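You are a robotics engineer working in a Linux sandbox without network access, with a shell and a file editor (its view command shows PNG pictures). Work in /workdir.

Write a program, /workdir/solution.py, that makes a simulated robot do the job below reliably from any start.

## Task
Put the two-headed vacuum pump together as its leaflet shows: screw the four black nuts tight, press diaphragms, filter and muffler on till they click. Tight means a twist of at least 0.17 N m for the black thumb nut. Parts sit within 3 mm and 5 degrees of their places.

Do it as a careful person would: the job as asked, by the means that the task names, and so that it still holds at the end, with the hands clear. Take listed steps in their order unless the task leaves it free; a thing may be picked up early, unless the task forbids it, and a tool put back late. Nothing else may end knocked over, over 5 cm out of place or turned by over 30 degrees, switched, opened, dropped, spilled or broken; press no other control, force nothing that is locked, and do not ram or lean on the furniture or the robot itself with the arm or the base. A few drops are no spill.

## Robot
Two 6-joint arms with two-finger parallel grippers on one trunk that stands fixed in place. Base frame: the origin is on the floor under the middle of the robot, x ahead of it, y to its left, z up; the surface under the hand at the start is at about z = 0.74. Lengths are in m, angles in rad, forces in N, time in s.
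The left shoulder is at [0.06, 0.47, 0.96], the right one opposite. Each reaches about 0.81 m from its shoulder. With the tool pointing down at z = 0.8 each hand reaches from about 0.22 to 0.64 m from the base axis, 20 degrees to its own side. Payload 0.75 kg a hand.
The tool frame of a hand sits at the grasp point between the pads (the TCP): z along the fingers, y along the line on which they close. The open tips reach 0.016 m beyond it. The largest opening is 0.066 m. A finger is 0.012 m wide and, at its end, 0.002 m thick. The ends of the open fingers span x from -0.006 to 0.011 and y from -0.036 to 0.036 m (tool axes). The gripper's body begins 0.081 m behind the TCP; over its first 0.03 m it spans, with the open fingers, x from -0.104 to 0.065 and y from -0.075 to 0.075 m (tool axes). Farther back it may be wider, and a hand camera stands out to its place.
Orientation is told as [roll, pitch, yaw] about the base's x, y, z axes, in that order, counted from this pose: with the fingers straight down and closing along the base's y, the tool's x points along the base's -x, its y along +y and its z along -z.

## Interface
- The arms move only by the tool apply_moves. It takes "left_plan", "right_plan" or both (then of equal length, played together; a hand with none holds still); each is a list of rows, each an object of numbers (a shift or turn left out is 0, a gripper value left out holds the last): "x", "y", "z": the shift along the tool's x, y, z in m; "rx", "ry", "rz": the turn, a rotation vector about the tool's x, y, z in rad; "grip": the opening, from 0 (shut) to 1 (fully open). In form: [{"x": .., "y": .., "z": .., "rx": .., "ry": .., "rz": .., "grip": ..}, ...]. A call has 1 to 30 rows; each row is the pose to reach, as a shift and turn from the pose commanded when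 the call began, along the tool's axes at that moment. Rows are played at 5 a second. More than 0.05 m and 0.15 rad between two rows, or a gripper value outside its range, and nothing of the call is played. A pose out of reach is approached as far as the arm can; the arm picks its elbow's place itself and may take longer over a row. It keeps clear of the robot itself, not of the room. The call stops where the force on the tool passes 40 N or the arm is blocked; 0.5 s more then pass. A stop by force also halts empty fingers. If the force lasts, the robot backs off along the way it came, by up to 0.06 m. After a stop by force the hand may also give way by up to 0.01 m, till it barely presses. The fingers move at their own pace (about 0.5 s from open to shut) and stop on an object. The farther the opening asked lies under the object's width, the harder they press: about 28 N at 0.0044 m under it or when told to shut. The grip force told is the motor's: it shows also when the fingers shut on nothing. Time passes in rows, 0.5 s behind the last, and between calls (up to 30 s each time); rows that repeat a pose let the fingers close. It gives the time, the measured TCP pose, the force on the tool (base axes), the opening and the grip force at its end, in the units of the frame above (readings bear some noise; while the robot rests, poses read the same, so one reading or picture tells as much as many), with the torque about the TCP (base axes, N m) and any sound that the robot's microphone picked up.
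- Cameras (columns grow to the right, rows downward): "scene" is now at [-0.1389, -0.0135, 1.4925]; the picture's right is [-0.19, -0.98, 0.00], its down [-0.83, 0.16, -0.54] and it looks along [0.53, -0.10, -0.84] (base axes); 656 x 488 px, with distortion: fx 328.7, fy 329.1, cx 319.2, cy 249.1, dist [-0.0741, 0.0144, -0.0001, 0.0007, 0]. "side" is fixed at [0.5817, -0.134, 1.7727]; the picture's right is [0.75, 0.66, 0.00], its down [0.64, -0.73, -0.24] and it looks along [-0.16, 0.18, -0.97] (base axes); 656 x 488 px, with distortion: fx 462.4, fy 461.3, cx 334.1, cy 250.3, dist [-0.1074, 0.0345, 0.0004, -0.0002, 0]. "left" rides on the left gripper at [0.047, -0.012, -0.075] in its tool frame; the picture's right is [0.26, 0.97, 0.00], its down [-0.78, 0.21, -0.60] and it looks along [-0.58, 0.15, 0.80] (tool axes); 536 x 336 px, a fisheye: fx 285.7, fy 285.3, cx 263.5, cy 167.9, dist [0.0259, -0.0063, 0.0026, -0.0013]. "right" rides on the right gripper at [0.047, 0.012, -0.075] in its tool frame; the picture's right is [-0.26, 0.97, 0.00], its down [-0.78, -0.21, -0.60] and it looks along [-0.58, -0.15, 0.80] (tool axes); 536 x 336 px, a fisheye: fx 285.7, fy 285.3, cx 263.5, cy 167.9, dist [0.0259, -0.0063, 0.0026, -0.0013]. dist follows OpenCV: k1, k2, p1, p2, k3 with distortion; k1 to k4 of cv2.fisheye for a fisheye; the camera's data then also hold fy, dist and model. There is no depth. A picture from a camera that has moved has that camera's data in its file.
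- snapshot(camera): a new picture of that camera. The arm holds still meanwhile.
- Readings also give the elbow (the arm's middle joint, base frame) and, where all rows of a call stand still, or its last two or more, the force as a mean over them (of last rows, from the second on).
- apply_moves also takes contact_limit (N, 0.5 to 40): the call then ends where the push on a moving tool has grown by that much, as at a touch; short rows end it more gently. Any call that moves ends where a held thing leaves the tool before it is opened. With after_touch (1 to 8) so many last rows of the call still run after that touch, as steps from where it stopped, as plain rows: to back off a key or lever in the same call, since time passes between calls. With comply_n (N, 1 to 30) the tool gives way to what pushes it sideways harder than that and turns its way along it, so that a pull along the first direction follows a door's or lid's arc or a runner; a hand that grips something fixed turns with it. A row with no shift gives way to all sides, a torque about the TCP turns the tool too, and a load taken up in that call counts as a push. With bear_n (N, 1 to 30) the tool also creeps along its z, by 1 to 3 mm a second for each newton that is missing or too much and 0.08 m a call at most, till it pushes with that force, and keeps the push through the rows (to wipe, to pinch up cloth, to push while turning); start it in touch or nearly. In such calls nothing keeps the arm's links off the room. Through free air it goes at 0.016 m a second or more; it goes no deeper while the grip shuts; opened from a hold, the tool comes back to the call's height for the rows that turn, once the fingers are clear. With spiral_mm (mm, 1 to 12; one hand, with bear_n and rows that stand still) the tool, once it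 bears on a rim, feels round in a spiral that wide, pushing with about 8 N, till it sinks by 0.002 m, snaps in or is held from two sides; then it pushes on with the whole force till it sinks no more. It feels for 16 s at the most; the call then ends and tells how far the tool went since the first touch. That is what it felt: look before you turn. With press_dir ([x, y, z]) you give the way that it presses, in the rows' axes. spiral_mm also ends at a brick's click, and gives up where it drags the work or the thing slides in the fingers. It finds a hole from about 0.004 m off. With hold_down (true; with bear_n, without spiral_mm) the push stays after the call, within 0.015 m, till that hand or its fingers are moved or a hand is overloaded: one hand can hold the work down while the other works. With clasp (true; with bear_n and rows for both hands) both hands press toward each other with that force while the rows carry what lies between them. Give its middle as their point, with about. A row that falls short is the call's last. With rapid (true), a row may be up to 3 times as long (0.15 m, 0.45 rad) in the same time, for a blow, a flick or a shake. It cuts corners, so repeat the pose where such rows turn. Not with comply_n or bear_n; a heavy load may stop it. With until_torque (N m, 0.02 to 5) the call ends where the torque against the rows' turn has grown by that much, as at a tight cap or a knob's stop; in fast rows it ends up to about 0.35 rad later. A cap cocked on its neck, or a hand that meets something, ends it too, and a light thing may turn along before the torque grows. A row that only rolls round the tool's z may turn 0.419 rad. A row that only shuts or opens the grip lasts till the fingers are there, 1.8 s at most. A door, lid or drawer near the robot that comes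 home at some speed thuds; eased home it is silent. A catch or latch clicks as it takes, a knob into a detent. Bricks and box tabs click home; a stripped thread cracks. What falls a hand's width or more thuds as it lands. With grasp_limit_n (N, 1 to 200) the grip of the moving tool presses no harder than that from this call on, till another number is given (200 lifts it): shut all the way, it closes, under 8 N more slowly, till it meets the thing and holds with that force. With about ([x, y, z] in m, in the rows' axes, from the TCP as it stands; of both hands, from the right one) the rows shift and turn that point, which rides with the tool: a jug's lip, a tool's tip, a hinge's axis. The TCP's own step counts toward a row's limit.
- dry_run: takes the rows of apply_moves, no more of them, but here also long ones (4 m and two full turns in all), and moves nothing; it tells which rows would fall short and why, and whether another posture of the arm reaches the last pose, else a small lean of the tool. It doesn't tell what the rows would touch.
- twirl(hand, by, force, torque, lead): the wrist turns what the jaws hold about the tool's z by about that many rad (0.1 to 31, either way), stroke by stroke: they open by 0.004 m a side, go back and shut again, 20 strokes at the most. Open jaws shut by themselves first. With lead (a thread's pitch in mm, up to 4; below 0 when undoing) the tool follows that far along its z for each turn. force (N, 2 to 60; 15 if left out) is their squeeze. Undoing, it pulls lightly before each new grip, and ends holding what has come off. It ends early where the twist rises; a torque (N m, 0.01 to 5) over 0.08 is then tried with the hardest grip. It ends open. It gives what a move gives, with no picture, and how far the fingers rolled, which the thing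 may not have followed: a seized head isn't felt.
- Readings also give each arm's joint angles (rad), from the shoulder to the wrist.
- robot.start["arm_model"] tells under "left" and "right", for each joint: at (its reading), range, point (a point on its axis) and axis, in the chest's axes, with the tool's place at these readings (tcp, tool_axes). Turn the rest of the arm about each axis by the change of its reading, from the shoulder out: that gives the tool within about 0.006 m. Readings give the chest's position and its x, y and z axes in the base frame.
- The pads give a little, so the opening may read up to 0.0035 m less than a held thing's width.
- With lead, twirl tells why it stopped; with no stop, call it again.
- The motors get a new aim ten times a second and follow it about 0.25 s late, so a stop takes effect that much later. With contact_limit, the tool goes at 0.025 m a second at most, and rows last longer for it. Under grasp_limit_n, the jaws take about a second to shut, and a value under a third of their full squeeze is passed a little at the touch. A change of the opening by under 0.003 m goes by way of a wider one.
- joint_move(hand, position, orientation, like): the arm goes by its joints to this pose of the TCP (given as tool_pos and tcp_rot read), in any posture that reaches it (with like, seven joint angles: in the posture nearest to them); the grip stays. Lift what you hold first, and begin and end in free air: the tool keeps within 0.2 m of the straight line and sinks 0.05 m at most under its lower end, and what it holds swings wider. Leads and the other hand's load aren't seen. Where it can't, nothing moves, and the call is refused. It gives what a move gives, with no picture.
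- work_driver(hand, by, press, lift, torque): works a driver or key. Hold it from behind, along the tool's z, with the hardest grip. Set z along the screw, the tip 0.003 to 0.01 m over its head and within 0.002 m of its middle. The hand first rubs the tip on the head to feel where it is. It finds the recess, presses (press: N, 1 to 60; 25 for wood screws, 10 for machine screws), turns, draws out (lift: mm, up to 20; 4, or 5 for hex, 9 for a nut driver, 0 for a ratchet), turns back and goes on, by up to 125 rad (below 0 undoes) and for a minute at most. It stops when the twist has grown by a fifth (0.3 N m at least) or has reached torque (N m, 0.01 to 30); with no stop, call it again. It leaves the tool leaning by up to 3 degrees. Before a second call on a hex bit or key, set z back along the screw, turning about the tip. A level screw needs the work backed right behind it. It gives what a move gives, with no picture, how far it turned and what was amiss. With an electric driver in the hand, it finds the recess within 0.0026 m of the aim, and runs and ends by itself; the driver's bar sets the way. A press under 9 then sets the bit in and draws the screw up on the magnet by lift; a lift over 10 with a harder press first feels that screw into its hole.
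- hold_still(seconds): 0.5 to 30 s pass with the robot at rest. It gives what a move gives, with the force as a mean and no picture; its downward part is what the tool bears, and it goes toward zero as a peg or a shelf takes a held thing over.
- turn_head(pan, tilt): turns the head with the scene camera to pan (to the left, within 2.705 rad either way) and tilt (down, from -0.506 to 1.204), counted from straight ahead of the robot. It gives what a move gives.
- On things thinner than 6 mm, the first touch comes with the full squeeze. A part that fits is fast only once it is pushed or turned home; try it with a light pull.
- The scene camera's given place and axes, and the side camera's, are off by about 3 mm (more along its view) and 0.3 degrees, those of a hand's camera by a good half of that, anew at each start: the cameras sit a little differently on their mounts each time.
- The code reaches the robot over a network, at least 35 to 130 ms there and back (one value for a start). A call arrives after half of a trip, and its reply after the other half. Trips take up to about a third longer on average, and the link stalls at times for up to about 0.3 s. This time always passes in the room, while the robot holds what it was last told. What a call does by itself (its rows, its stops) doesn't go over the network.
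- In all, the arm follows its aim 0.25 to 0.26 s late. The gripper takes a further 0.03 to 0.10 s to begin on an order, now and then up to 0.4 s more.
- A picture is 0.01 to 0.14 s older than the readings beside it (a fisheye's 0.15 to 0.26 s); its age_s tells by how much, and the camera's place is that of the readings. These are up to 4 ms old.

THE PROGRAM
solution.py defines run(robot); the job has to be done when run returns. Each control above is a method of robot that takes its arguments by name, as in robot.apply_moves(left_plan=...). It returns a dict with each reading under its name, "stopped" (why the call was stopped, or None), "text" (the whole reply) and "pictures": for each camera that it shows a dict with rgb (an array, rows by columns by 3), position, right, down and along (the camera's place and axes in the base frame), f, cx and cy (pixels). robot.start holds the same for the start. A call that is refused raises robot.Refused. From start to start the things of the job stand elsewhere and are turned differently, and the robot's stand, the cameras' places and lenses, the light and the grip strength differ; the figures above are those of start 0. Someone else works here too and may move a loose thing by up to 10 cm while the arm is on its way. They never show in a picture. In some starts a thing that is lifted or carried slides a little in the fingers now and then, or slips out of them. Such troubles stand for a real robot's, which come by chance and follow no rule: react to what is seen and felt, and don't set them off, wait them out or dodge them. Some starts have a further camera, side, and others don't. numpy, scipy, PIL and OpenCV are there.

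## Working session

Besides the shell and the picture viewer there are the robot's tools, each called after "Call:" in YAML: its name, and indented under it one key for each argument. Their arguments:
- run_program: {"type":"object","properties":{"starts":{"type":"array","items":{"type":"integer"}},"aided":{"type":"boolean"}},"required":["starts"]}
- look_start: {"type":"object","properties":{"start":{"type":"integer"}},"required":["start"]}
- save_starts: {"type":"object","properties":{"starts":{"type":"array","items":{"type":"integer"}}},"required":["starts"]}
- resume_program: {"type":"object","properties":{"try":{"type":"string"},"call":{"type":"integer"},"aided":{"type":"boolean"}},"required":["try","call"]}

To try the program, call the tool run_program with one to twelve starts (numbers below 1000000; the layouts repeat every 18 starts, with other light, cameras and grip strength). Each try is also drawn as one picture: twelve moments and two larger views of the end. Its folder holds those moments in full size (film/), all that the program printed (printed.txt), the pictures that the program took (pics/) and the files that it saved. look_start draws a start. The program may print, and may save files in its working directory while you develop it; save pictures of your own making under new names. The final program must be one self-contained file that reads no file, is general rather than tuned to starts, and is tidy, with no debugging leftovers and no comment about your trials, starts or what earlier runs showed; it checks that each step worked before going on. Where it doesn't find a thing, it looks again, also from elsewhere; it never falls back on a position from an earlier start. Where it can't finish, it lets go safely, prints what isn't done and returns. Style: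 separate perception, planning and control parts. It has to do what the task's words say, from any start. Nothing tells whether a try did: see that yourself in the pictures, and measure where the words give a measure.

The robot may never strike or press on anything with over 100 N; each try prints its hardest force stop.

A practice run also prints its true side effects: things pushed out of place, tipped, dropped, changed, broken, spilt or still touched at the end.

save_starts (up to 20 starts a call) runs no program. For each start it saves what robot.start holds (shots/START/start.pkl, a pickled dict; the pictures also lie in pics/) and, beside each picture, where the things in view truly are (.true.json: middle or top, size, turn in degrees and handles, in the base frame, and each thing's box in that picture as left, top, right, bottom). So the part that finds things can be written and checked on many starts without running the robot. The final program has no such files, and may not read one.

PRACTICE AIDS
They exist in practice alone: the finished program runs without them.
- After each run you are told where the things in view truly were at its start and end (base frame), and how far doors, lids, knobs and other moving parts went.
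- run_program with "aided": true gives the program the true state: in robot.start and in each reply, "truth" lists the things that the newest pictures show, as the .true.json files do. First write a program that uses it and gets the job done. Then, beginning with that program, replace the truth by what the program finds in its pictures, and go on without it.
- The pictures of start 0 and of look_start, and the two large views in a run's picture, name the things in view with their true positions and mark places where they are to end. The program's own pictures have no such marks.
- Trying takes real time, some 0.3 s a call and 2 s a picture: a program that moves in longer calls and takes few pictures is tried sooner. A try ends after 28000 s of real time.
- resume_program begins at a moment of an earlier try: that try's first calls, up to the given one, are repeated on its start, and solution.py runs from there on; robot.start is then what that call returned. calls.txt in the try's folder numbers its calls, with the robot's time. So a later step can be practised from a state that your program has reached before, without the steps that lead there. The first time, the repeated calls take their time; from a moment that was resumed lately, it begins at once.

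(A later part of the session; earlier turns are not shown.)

```bash
cd /workdir; cat dev/sheet.py; python3 dev/sheet.py 2 0.95 runs/014_start12/v0055.jpg runs/014_start1/v0080.jpg runs/014_start1/v0083.jpg runs/014_start1/v0293.jpg runs/014_start1/v0322.jpg runs/014_start1/v0326.jpg
```

```text
import sys,glob,cv2,numpy as np
def sheet(ims,out,cols=3,scale=1.0,labels=None):
    ims=[cv2.resize(i,None,fx=scale,fy=scale,interpolation=cv2.INTER_CUBIC if scale>=1 else cv2.INTER_AREA) for i in ims]
    h=max(i.shape[0] for i in ims);w=max(i.shape[1] for i in ims)
    ims=[cv2.copyMakeBorder(i,0,h-i.shape[0],0,w-i.shape[1],cv2.BORDER_CONSTANT) for i in ims]
    if labels:
        for i,l in zip(ims,labels): cv2.putText(i,str(l),(4,16),0,0.55,(0,255,255),1,cv2.LINE_AA)
    while len(ims)%cols: ims.append(np.zeros_like(ims[0]))
    cv2.imwrite(out,np.vstack([np.hstack(ims[i:i+cols]) for i in range(0,len(ims),cols)]))
if __name__=='__main__':
    cols=int(sys.argv[1]);scale=float(sys.argv[2]);fs=sys.argv[3:]
    ims=[cv2.imread(f) for f in fs]
    ims=[np.ascontiguousarray(i[::-1,::-1]) if i.shape[0]==336 else i for i in ims]
    sheet(ims,'/workdir/dev/out/a.png',cols,scale,[f.split('/')[-1][:-4] for f in fs])
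```

View /workdir/dev/out/a.png

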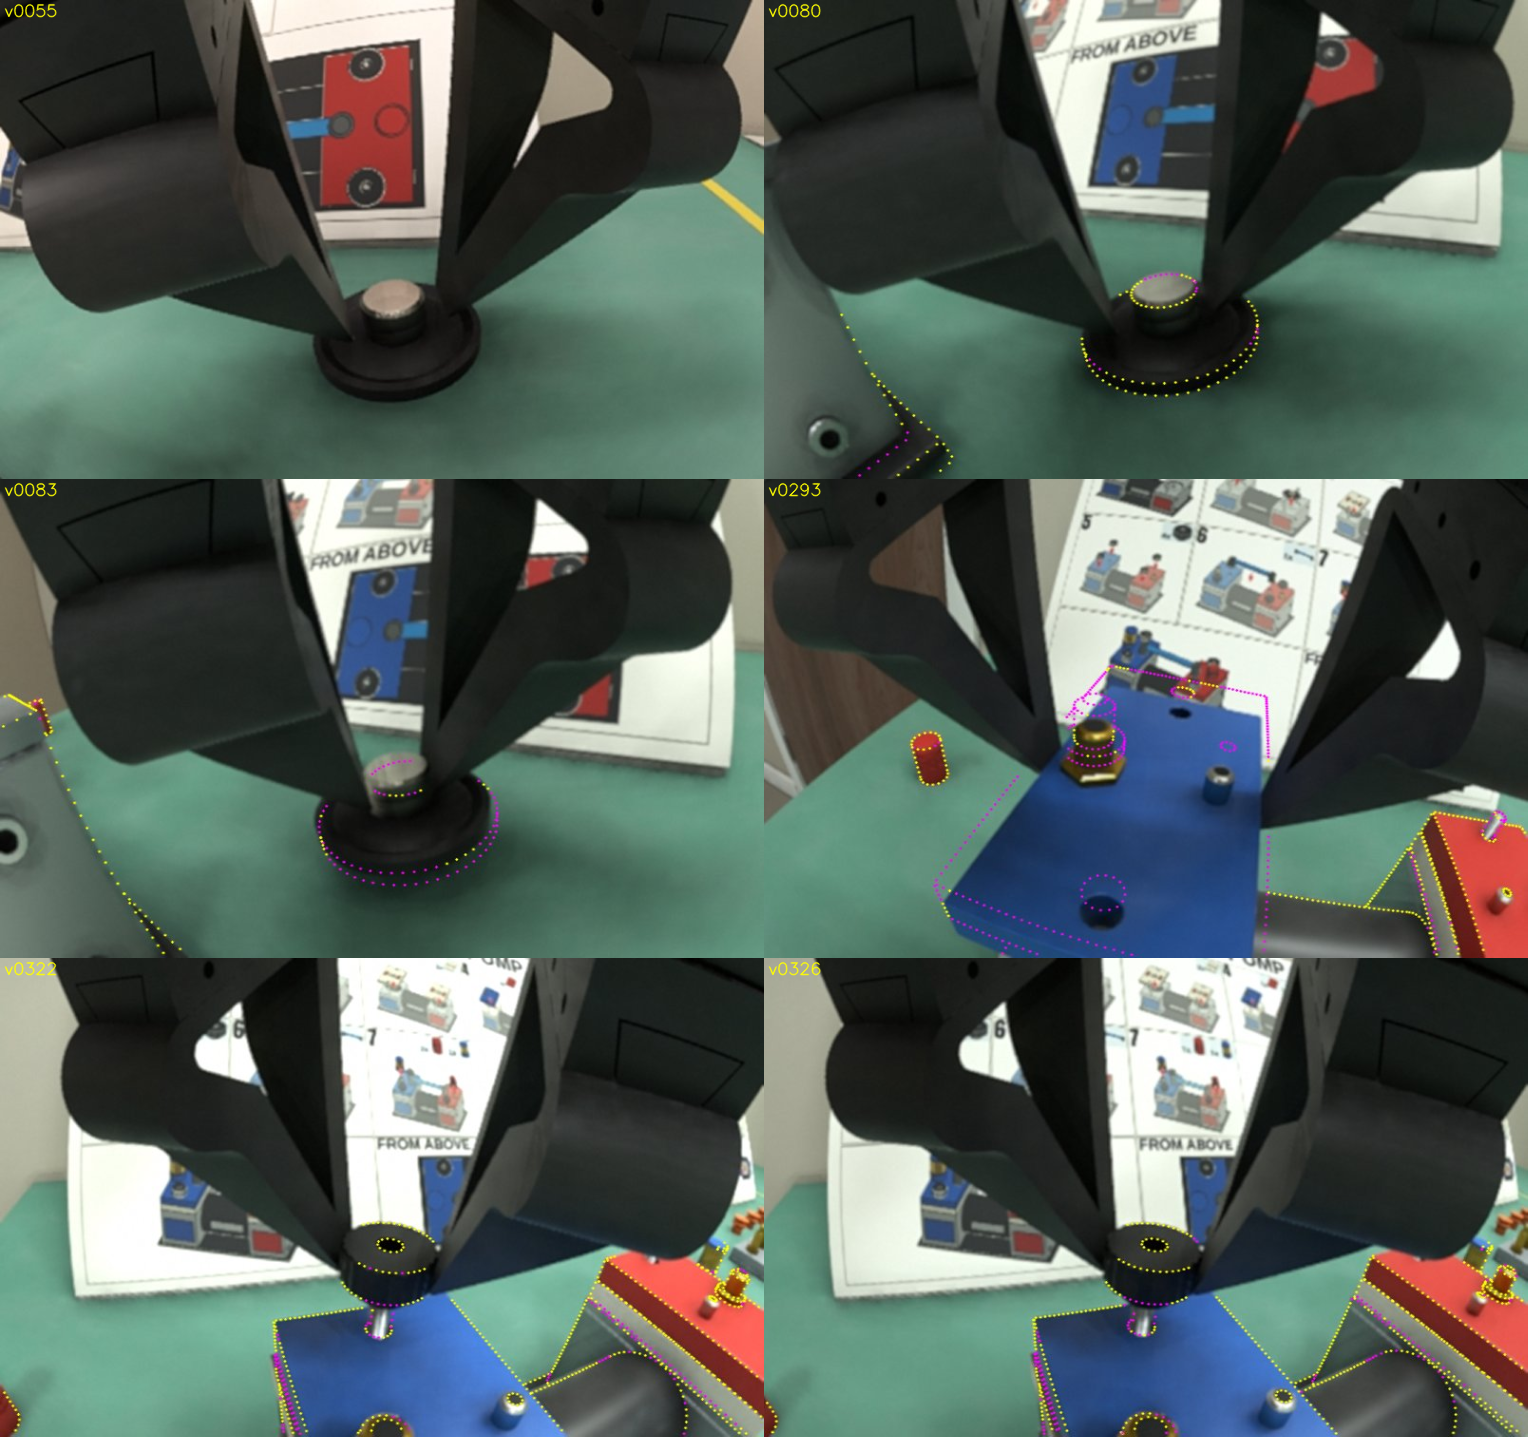

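```bash
cd /workdir; wc -l src/* dev/*.py
```

```text
   142 src/a_geometry.py
   135 src/b_shapes.py
   122 src/c_parts.py
   449 src/d_perception.py
   387 src/e_planning.py
   180 src/f_control.py
   272 src/g_job.py
    12 dev/an1.py
    15 dev/an2.py
     4 dev/an3.py
     4 dev/base.py
     6 dev/build.py
    25 dev/calib.py
    44 dev/calib2.py
    28 dev/col.py
     9 dev/crop.py
    38 dev/det.py
    20 dev/det2.py
    16 dev/det3.py
    80 dev/devlog.py
    27 dev/errm.py
    45 dev/fing.py
    32 dev/hand0.py
     5 dev/lay.py
    10 dev/leaf.py
    71 dev/lib.py
    11 dev/m1.py
     8 dev/m2.py
    64 dev/m3.py
    72 dev/m4.py
    41 dev/m5.py
    26 dev/models.py
    14 dev/plan0.py
    29 dev/plan1.py
    27 dev/plan2.py
    21 dev/plan3.py
    10 dev/plan4.py
    12 dev/pnp0.py
    14 dev/sheet.py
    21 dev/tools.py
    27 dev/x1.py
    16 dev/x2.py
    38 dev/x3.py
    29 dev/x4.py
    15 dev/x5.py
     1 dev/x6.py
    13 dev/x_hand.py
    15 dev/zoom.py
  2702 total
```

```bash
cd /workdir; cat src/a_geometry.py src/b_shapes.py
```

```text
"""Assembles the two-headed vacuum pump in the order of its leaflet.

The parts are found by fitting their shapes to the pictures. Every fine move is
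measured in the hand's own camera, since the arm's readings are too coarse for it.
"""
import cv2
import numpy as np
from scipy.spatial.transform import Rotation


class Trouble(Exception):
    """A step did not work."""


# ======================================================================
# Geometry
# ======================================================================

MM = 0.001
UP = np.array([0.0, 0.0, 1.0])
TOOL_DOWN = np.diag([-1.0, 1.0, -1.0])


def turn(vector):
    """The rotation matrix of a rotation vector."""
    return cv2.Rodrigues(np.array(vector, float))[0]


def turn_vector(matrix):
    return Rotation.from_matrix(matrix).as_rotvec()


def about_z(angle):
    return turn([0.0, 0.0, angle])


def unit(v):
    v = np.asarray(v, float)
    return v / np.maximum(np.linalg.norm(v, axis=-1, keepdims=True), 1e-12)


def wrap(angle, period=2 * np.pi):
    return (angle + period / 2) % period - period / 2


def shortest_turn(a, b):
    """The least rotation that takes direction a to direction b."""
    axis = np.cross(a, b)
    return turn(unit(axis) * np.arctan2(np.linalg.norm(axis), a @ b))


class Pose:
    """A rigid frame: rotation R and position p."""

    def __init__(self, p=(0, 0, 0), R=None):
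        self.p = np.array(p, float)
        self.R = np.eye(3) if R is None else np.array(R, float)

    def __matmul__(self, other):
        return Pose(self.p + self.R @ other.p, self.R @ other.R)

    def __call__(self, points):
        return np.asarray(points, float) @ self.R.T + self.p

    @property
    def inv(self):
        return Pose(-self.R.T @ self.p, self.R.T)

    @property
    def yaw(self):
        return np.arctan2(self.R[1, 0] - self.R[0, 1], self.R[0, 0] + self.R[1, 1])

    @property
    def lean(self):
        return np.arccos(np.clip(self.R[2, 2], -1, 1))

    def shifted(self, shift):
        return Pose(self.p + shift, self.R)

    def moved(self, step):
        """Shifted by step[:3] and turned about its origin by step[3:], in the parent's axes."""
        return Pose(self.p + step[:3], turn(step[3:]) @ self.R)

    def step_to(self, other):
        return np.r_[other.p - self.p, turn_vector(other.R @ self.R.T)]

    def swung(self, centre, vector):
        R = turn(vector)
        return Pose(centre + R @ (self.p - centre), R @ self.R)


def level(p, yaw=0.0):
    return Pose(p, about_z(yaw))


def span(a, b):
    """How far two poses are apart, with the turn counted as a length."""
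    step = a.step_to(b)
    return np.linalg.norm(step[:3]) + 0.15 * np.linalg.norm(step[3:])


def orthonormal(matrix):
    u, _, v = np.linalg.svd(matrix)
    return u @ v


class Lens:
    """Maps points in a camera's axes to pixels and back."""

    def __init__(self, picture):
        self.focal = np.array([picture["f"], picture.get("fy", picture["f"])])
        self.centre = np.array([picture["cx"], picture["cy"]])
        self.dist = np.array(picture.get("dist", np.zeros(5)), float)
        self.fisheye = picture.get("model") == "fisheye"
        self.matrix = np.array([[self.focal[0], 0, self.centre[0]], [0, self.focal[1], self.centre[1]], [0, 0, 1]])

    def project(self, points):
        xy, z, k = points[..., :2], points[..., 2:], self.dist
        if self.fisheye:
            r = np.maximum(np.linalg.norm(xy, axis=-1, keepdims=True), 1e-9)
            a = np.minimum(np.arctan2(r, z), 1.5)
            s = a * a
            flat = xy / r * a * (1 + s * (k[0] + s * (k[1] + s * (k[2] + s * k[3]))))
        else:
            flat = np.clip(xy / np.maximum(z, 1e-6), -2, 2)
            x, y = flat[..., :1], flat[..., 1:]
            s = x * x + y * y
            skew = np.concatenate([2 * k[2] * x * y + k[3] * (s + 2 * x * x),
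                                   2 * k[3] * x * y + k[2] * (s + 2 * y * y)], -1)
            flat = flat * (1 + s * (k[0] + s * (k[1] + s * k[4]))) + skew
        return flat * self.focal + self.centre

    def rays(self, pixels):
        pixels = np.asarray(pixels, float)
        undo = cv2.fisheye.undistortPoints if self.fisheye else cv2.undistortPoints
        flat = undo(np.ascontiguousarray(pixels).reshape(-1, 1, 2), self.matrix, self.dist).reshape(pixels.shape)
        return unit(np.concatenate([flat, np.ones_like(flat[..., :1])], -1))


def camera_pose(picture):
    return Pose(picture["position"], orthonormal(np.column_stack([picture[k] for k in ("right", "down", "along")])))


# ======================================================================
# Shapes: the parts as boxes and cylinders
# ======================================================================

PAINT = {name: np.array(rgb, float) for name, rgb in dict(
    mat=(112, 162, 134), white=(240, 235, 225), red=(195, 55, 50), blue=(62, 98, 195), black=(58, 56, 56),
    metal=(175, 172, 170), brass=(165, 130, 50), sky=(70, 165, 235), orange=(220, 90, 60), hole=(28, 28, 28),
    grey=(100, 100, 102), steel=(150, 148, 146)).items()}
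METAL_SIDE = np.array([80.0, 108.0, 98.0])
SIDE_SHADE = 0.6
THIN = 0.2


class Solid:
    """A box, or a cylinder along one axis. Sizes are given in mm. Marks are very thin solids."""

    def __init__(self, low, high, paint, axis=None, edges=True):
        low, high = np.array(low, float) * MM, np.array(high, float) * MM
        self.centre, self.half = (low + high) / 2, (high - low) / 2
        self.paint, self.axis, self.edges = paint, axis, edges
        self.order = [0, 1, 2] if axis is None else [(axis + 1) % 3, (axis + 2) % 3, axis]

    def outline(self, eye, spacing):
        """Points on the edges that may show from eye, and their tangents."""
        h = self.half[self.order]
        flat = h < THIN * MM

        def along(length):
            n = int(np.clip(length / spacing, 3, 60))
            return (np.arange(n) + 0.5) / n

        points, tangents = [], []
        if self.axis is None:
            for a in np.flatnonzero(~flat):
                b, c = (a + 1) % 3, (a + 2) % 3
                for sb in ((0,) if flat[b] else (-1, 1)):
                    for sc in ((0,) if flat[c] else (-1, 1)):
                        s = along(2 * h[a])
                        line = np.zeros((len(s), 3))
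                        line[:, a], line[:, b], line[:, c] = (2 * s - 1) * h[a], sb * h[b], sc * h[c]
                        points.append(line)
                        tangents.append(np.tile(np.eye(3)[a], (len(s), 1)))
        else:
            a = 2 * np.pi * along(max(2 * np.pi * h[0], 10 * spacing))
            for end in ((0,) if flat[2] else (-1, 1)):
                points.append(np.column_stack([h[0] * np.cos(a), h[0] * np.sin(a), 0 * a + end * h[2]]))
                tangents.append(np.column_stack([-np.sin(a), np.cos(a), 0 * a]))
            e = (eye - self.centre)[self.order]
            if not flat[2] and np.hypot(e[0], e[1]) > h[0] * 1.01:
                s = along(2 * h[2])
                for side in (-1, 1):
                    a = np.arctan2(e[1], e[0]) + side * np.arccos(h[0] / np.hypot(e[0], e[1]))
                    points.append(np.column_stack([0 * s + h[0] * np.cos(a), 0 * s + h[0] * np.sin(a),
                                                   (2 * s - 1) * h[2]]))
                    tangents.append(np.tile(UP, (len(s), 1)))
        back = np.argsort(self.order)
        return np.vstack(points)[:, back] + self.centre, np.vstack(tangents)[:, back]

    def pierce(self, eye, rays):
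        """Where the rays enter and leave, and the axis of the face they enter (3 for a curved one)."""
        o, h = (eye - self.centre)[self.order], self.half[self.order]
        d = rays[:, self.order]
        d = np.where(np.abs(d) < 1e-9, 1e-9, d)
        mid, span = -o / d, h / np.abs(d)
        enter, leave = mid - span, mid + span
        if self.axis is None:
            return enter.max(1), leave.min(1), enter.argmax(1)
        a = d[:, 0] ** 2 + d[:, 1] ** 2
        b = (d[:, 0] * o[0] + d[:, 1] * o[1]) / a
        square = b * b - (o[0] ** 2 + o[1] ** 2 - h[0] ** 2) / a
        root = np.sqrt(np.maximum(square, 0))
        out = np.where(square > 0, np.minimum(root - b, leave[:, 2]), -np.inf)
        return np.maximum(-b - root, enter[:, 2]), out, np.where(enter[:, 2] > -b - root, self.axis, 3)

    def distance(self, points):
        """The signed distance of points from the surface."""
        h = self.half[self.order]
        d = (points - self.centre)[..., self.order]
        if self.axis is None:
            d = np.abs(d) - h
        else:
            d = np.stack([np.hypot(d[..., 0], d[..., 1]) - h[0], np.abs(d[..., 2]) - h[2]], -1)
        return np.linalg.norm(np.maximum(d, 0), axis=-1) + np.minimum(d.max(-1), 0)

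    def colours(self):
        """The colour expected on the faces across x, y and z, and on a curved one."""
        top = PAINT[self.paint]
        side = METAL_SIDE if self.paint == "metal" else top * SIDE_SHADE
        return np.array([side, side, top, top * 0.85 if self.axis != 2 or self.paint == "steel" else side])


def box(x, y, z, paint, edges=True):
    return Solid((x[0], y[0], z[0]), (x[1], y[1], z[1]), paint, None, edges)


def post(x, y, radius, z, paint, edges=True):
    return Solid((x - radius, y - radius, z[0]), (x + radius, y + radius, z[1]), paint, 2, edges)


def disc(x, y, radius, z, paint):
    return post(x, y, radius, (z, z + THIN / 2), paint)


def roller(y, z, radius, paint):
    return Solid((-radius, y[0], z - radius), (radius, y[1], z + radius), paint, 1)


class Shape:
    """A rigid set of solids. Its origin is the middle of its underside."""

    def __init__(self, solids):
        self.solids = list(solids)
        self.low = np.min([s.centre - s.half for s in self.solids], 0)
        self.high = np.max([s.centre + s.half for s in self.solids], 0)
        self.middle = (self.low + self.high) / 2
        self.radius = np.linalg.norm(self.high - self.low) / 2
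        self.colours = np.array([s.colours() for s in self.solids])

    def outline(self, eye, spacing):
        pieces = [s.outline(eye, spacing) for s in self.solids if s.edges]
        return np.vstack([p for p, _ in pieces]), np.vstack([t for _, t in pieces])

    def cast(self, eye, rays, chord=0.0):
        """For each unit ray: the distance to the first hit (inf for none), the solid and the face."""
        depth, which, face = np.full(len(rays), np.inf), np.full(len(rays), -1), np.zeros(len(rays), int)
        for i, solid in enumerate(self.solids):
            enter, leave, side = solid.pierce(eye, rays)
            hit = (leave - enter > chord) & (enter > 0) & (enter < depth)
            depth[hit], which[hit], face[hit] = enter[hit], i, side[hit]
        return depth, which, face

    def distance(self, points):
        return np.min([s.distance(points) for s in self.solids if s.half.min() > THIN * MM], 0)
```

```bash
cd /workdir; cat src/c_parts.py
```

```text
# ======================================================================
# The parts of the pump and where they belong (mm; x ahead, y to the left)
# ======================================================================

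TABLE = 0.74
BLOCK_Y, STUD_X, NIPPLE_Y = 70.2, 40.0, 16.1
PIPE_ENDS = (NIPPLE_Y - BLOCK_Y, BLOCK_Y - NIPPLE_Y)
BLOCK_TOP, PLATE_TOP, HEAD_TOP, STUD_TOP = 66.0, 76.0, 88.0, 100.0


def drive_shape():
    solids = [box((-53.9, 53.9), (-105.2, 105.2), (0, 5.9), "black"), roller((-42.2, 42.2), 36.3, 27.8, "black")]
    for y, label in ((BLOCK_Y, "blue"), (-BLOCK_Y, "red")):
        solids += [box((-49.9, 49.9), (y - 28, y + 28), (5.9, 64.9), "metal"), disc(0, y, 22.9, 64.9, "steel"),
                   box((-50.0, -49.9), (y - 23.2, y + 23.2), (14.4, 50.9), label), disc(0, y, 3.9, 67.7, "steel")]
        solids += [post(x, y, 2.9, (64.9, 98.4), "steel") for x in (-STUD_X, STUD_X)]
    return Shape(solids)


def plate_shape():
    return Shape([box((-50.1, 50.1), (-28.1, 28.1), (0, 9.6), "white"), disc(0, 0, 9.5, 9.6, "hole")]
                 + [disc(x, 0, 3.45, 9.6, "hole") for x in (-STUD_X, STUD_X)]
                 + [box((-11.8, 11.8), y, (9.6, 9.7), "orange") for y in ((14.2, 21.8), (-21.8, -14.2))])


def head_shape(paint, y):
    """y is the place of the brass nipple; the steel one stands opposite."""
    return Shape([box((-50, 50), (-28, 28), (0, 11.4), paint), post(0, y, 7.7, (11.4, 14.2), "brass"),
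                  post(0, y, 4.8, (14.2, 23.4), "brass"), disc(0, y, 2.8, 25.0, "hole"),
                  post(0, -y, 3.0, (11.4, 19.0), "steel", False), disc(0, -y, 1.75, 19.9, "hole")]
                 + [disc(x, 0, 3.7, 11.4, "hole") for x in (-STUD_X, STUD_X)])


def pipe_shape():
    return Shape([roller(PIPE_ENDS, 17.1, 5.7, "sky")] + [post(0, y, 8.45, (0, 22.4), "grey") for y in PIPE_ENDS]
                 + [disc(0, y, 6.0, 25.6, "grey") for y in PIPE_ENDS])


def diaphragm_shape():
    return Shape([post(0, 0, 21.9, (0, 3.5), "black"), post(0, 0, 7.85, (3.5, 13.2), "black", False),
                  disc(0, 0, 7.85, 13.2, "metal")])


def nut_shape():
    return Shape([post(0, 0, 8.0, (0, 5.3), "black", False), post(0, 0, 11.7, (5.3, 14.4), "black"),
                  disc(0, 0, 3.15, 14.4, "hole")])


def filter_shape():
    return Shape([post(0, 0, 11.8, (0, 11.4), "blue"), post(0, 0, 11.4, (11.4, 35.8), "brass"),
                  post(0, 0, 11.9, (35.8, 38.5), "blue")])


class Hold:
    """A way to grip a part. Lengths are given in mm.

    width: between the pads. play: how much wider the fingers open. tips: how high over the part's underside their
    ends stay. at: the grip's middle, in the part's x and y. along: the hand's heading to the part; None for any,
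    in steps of so many degrees.
    """

    def __init__(self, width, tips, along=None, at=(0, 0), play=12.0, step=12):
        self.width, self.tips, self.at, self.opening = width * MM, tips * MM, np.r_[at, 0] * MM, (width + play) * MM
        self.headings = np.radians(np.arange(0, 360, step)) if along is None else np.array([along, along + np.pi])


class Kind:
    """A sort of part.

    tone, mark: the colour by which it is picked out, and the height of that colour's middle in mm.
    period: the turn after which it looks the same (0 for a round one).
    holds: the first is the one to fit it with; the others serve to fetch it from a tight place.
    """

    def __init__(self, name, shape, count, tone, mark, period, holds=()):
        self.name, self.shape, self.count, self.tone, self.mark = name, shape, count, tone, mark * MM
        self.period, self.holds = period, holds


ACROSS = Hold(56, 2.0, 0.0, play=10)
BY_RIM = [Hold(21, 3.0, 0.0, (0, y), 10) for y in (17.5, -17.5)]
BY_BLOCK = [Hold(56, 53.0, 0.0, (-36, y), 10) for y in (BLOCK_Y, -BLOCK_Y)]
DRIVE = Kind("pump drive", drive_shape(), 1, "red", 32.6, 2 * np.pi, BY_BLOCK)
DIAPHRAGM = Kind("pump diaphragm", diaphragm_shape(), 2, "dark", 2, 0, [Hold(15.7, 5.0, play=8, step=5)])
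PLATE = Kind("valve plate", plate_shape(), 2, "light", 9, np.pi, [ACROSS] + BY_RIM)
BLUE_HEAD = Kind("blue pump head", head_shape("blue", NIPPLE_Y), 1, "blue", 7, 2 * np.pi,
                 [ACROSS, Hold(9.6, 15.5, at=(0, NIPPLE_Y))])
RED_HEAD = Kind("red pump head", head_shape("red", -NIPPLE_Y), 1, "red", 7, 2 * np.pi,
                [ACROSS, Hold(9.6, 15.5, at=(0, -NIPPLE_Y))])
NUT = Kind("black thumb nut", nut_shape(), 4, "dark", 9, 0, [Hold(23.5, 3.5, play=10)])
PIPE = Kind("link pipe", pipe_shape(), 1, "sky", 17, np.pi,
            [Hold(11.4, 10.0, np.pi / 2)] + [Hold(16.9, 10.0, at=(0, y)) for y in PIPE_ENDS])
FILTER = Kind("inlet filter", filter_shape(), 1, "blue", 38, 0, [Hold(23.0, 20.0)])
MUFFLER = Kind("exhaust muffler", Shape([post(0, 0, 10.1, (0, 29.7), "red")]), 1, "red", 15, 0, [Hold(20.3, 13.0)])
PARTS = (PLATE, BLUE_HEAD, RED_HEAD, PIPE, DIAPHRAGM, FILTER, MUFFLER, NUT)


class Seat:
    """A part's place on the drive. Lengths are given in mm.

    mouth: the height at which it first meets what guides it. way: whether it is laid, clicked or screwed on.
    """

    def __init__(self, name, kind, at, mouth, way="laid"):
        self.name, self.kind, self.way = name, kind, way
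        self.pose, self.mouth = Pose(np.array(at) * MM), (mouth - at[2]) * MM


SEATS = (Seat("left diaphragm", DIAPHRAGM, (0, BLOCK_Y, 61.5), 68, "clicked"),
         Seat("right diaphragm", DIAPHRAGM, (0, -BLOCK_Y, 61.5), 68, "clicked"),
         Seat("right valve plate", PLATE, (0, -BLOCK_Y, BLOCK_TOP), STUD_TOP),
         Seat("left valve plate", PLATE, (0, BLOCK_Y, BLOCK_TOP), STUD_TOP),
         Seat("red head", RED_HEAD, (0, -BLOCK_Y, PLATE_TOP), STUD_TOP),
         Seat("blue head", BLUE_HEAD, (0, BLOCK_Y, PLATE_TOP), STUD_TOP),
         Seat("far left nut", NUT, (STUD_X, BLOCK_Y, HEAD_TOP), STUD_TOP, "screwed"),
         Seat("near left nut", NUT, (-STUD_X, BLOCK_Y, HEAD_TOP), STUD_TOP, "screwed"),
         Seat("far right nut", NUT, (STUD_X, -BLOCK_Y, HEAD_TOP), STUD_TOP, "screwed"),
         Seat("near right nut", NUT, (-STUD_X, -BLOCK_Y, HEAD_TOP), STUD_TOP, "screwed"),
         Seat("link pipe", PIPE, (0, 0, HEAD_TOP), 96),
         Seat("inlet filter", FILTER, (0, BLOCK_Y + NIPPLE_Y, 90.2), 101, "clicked"),
         Seat("exhaust muffler", MUFFLER, (0, -BLOCK_Y - NIPPLE_Y, 90.2), 101, "clicked"))
```

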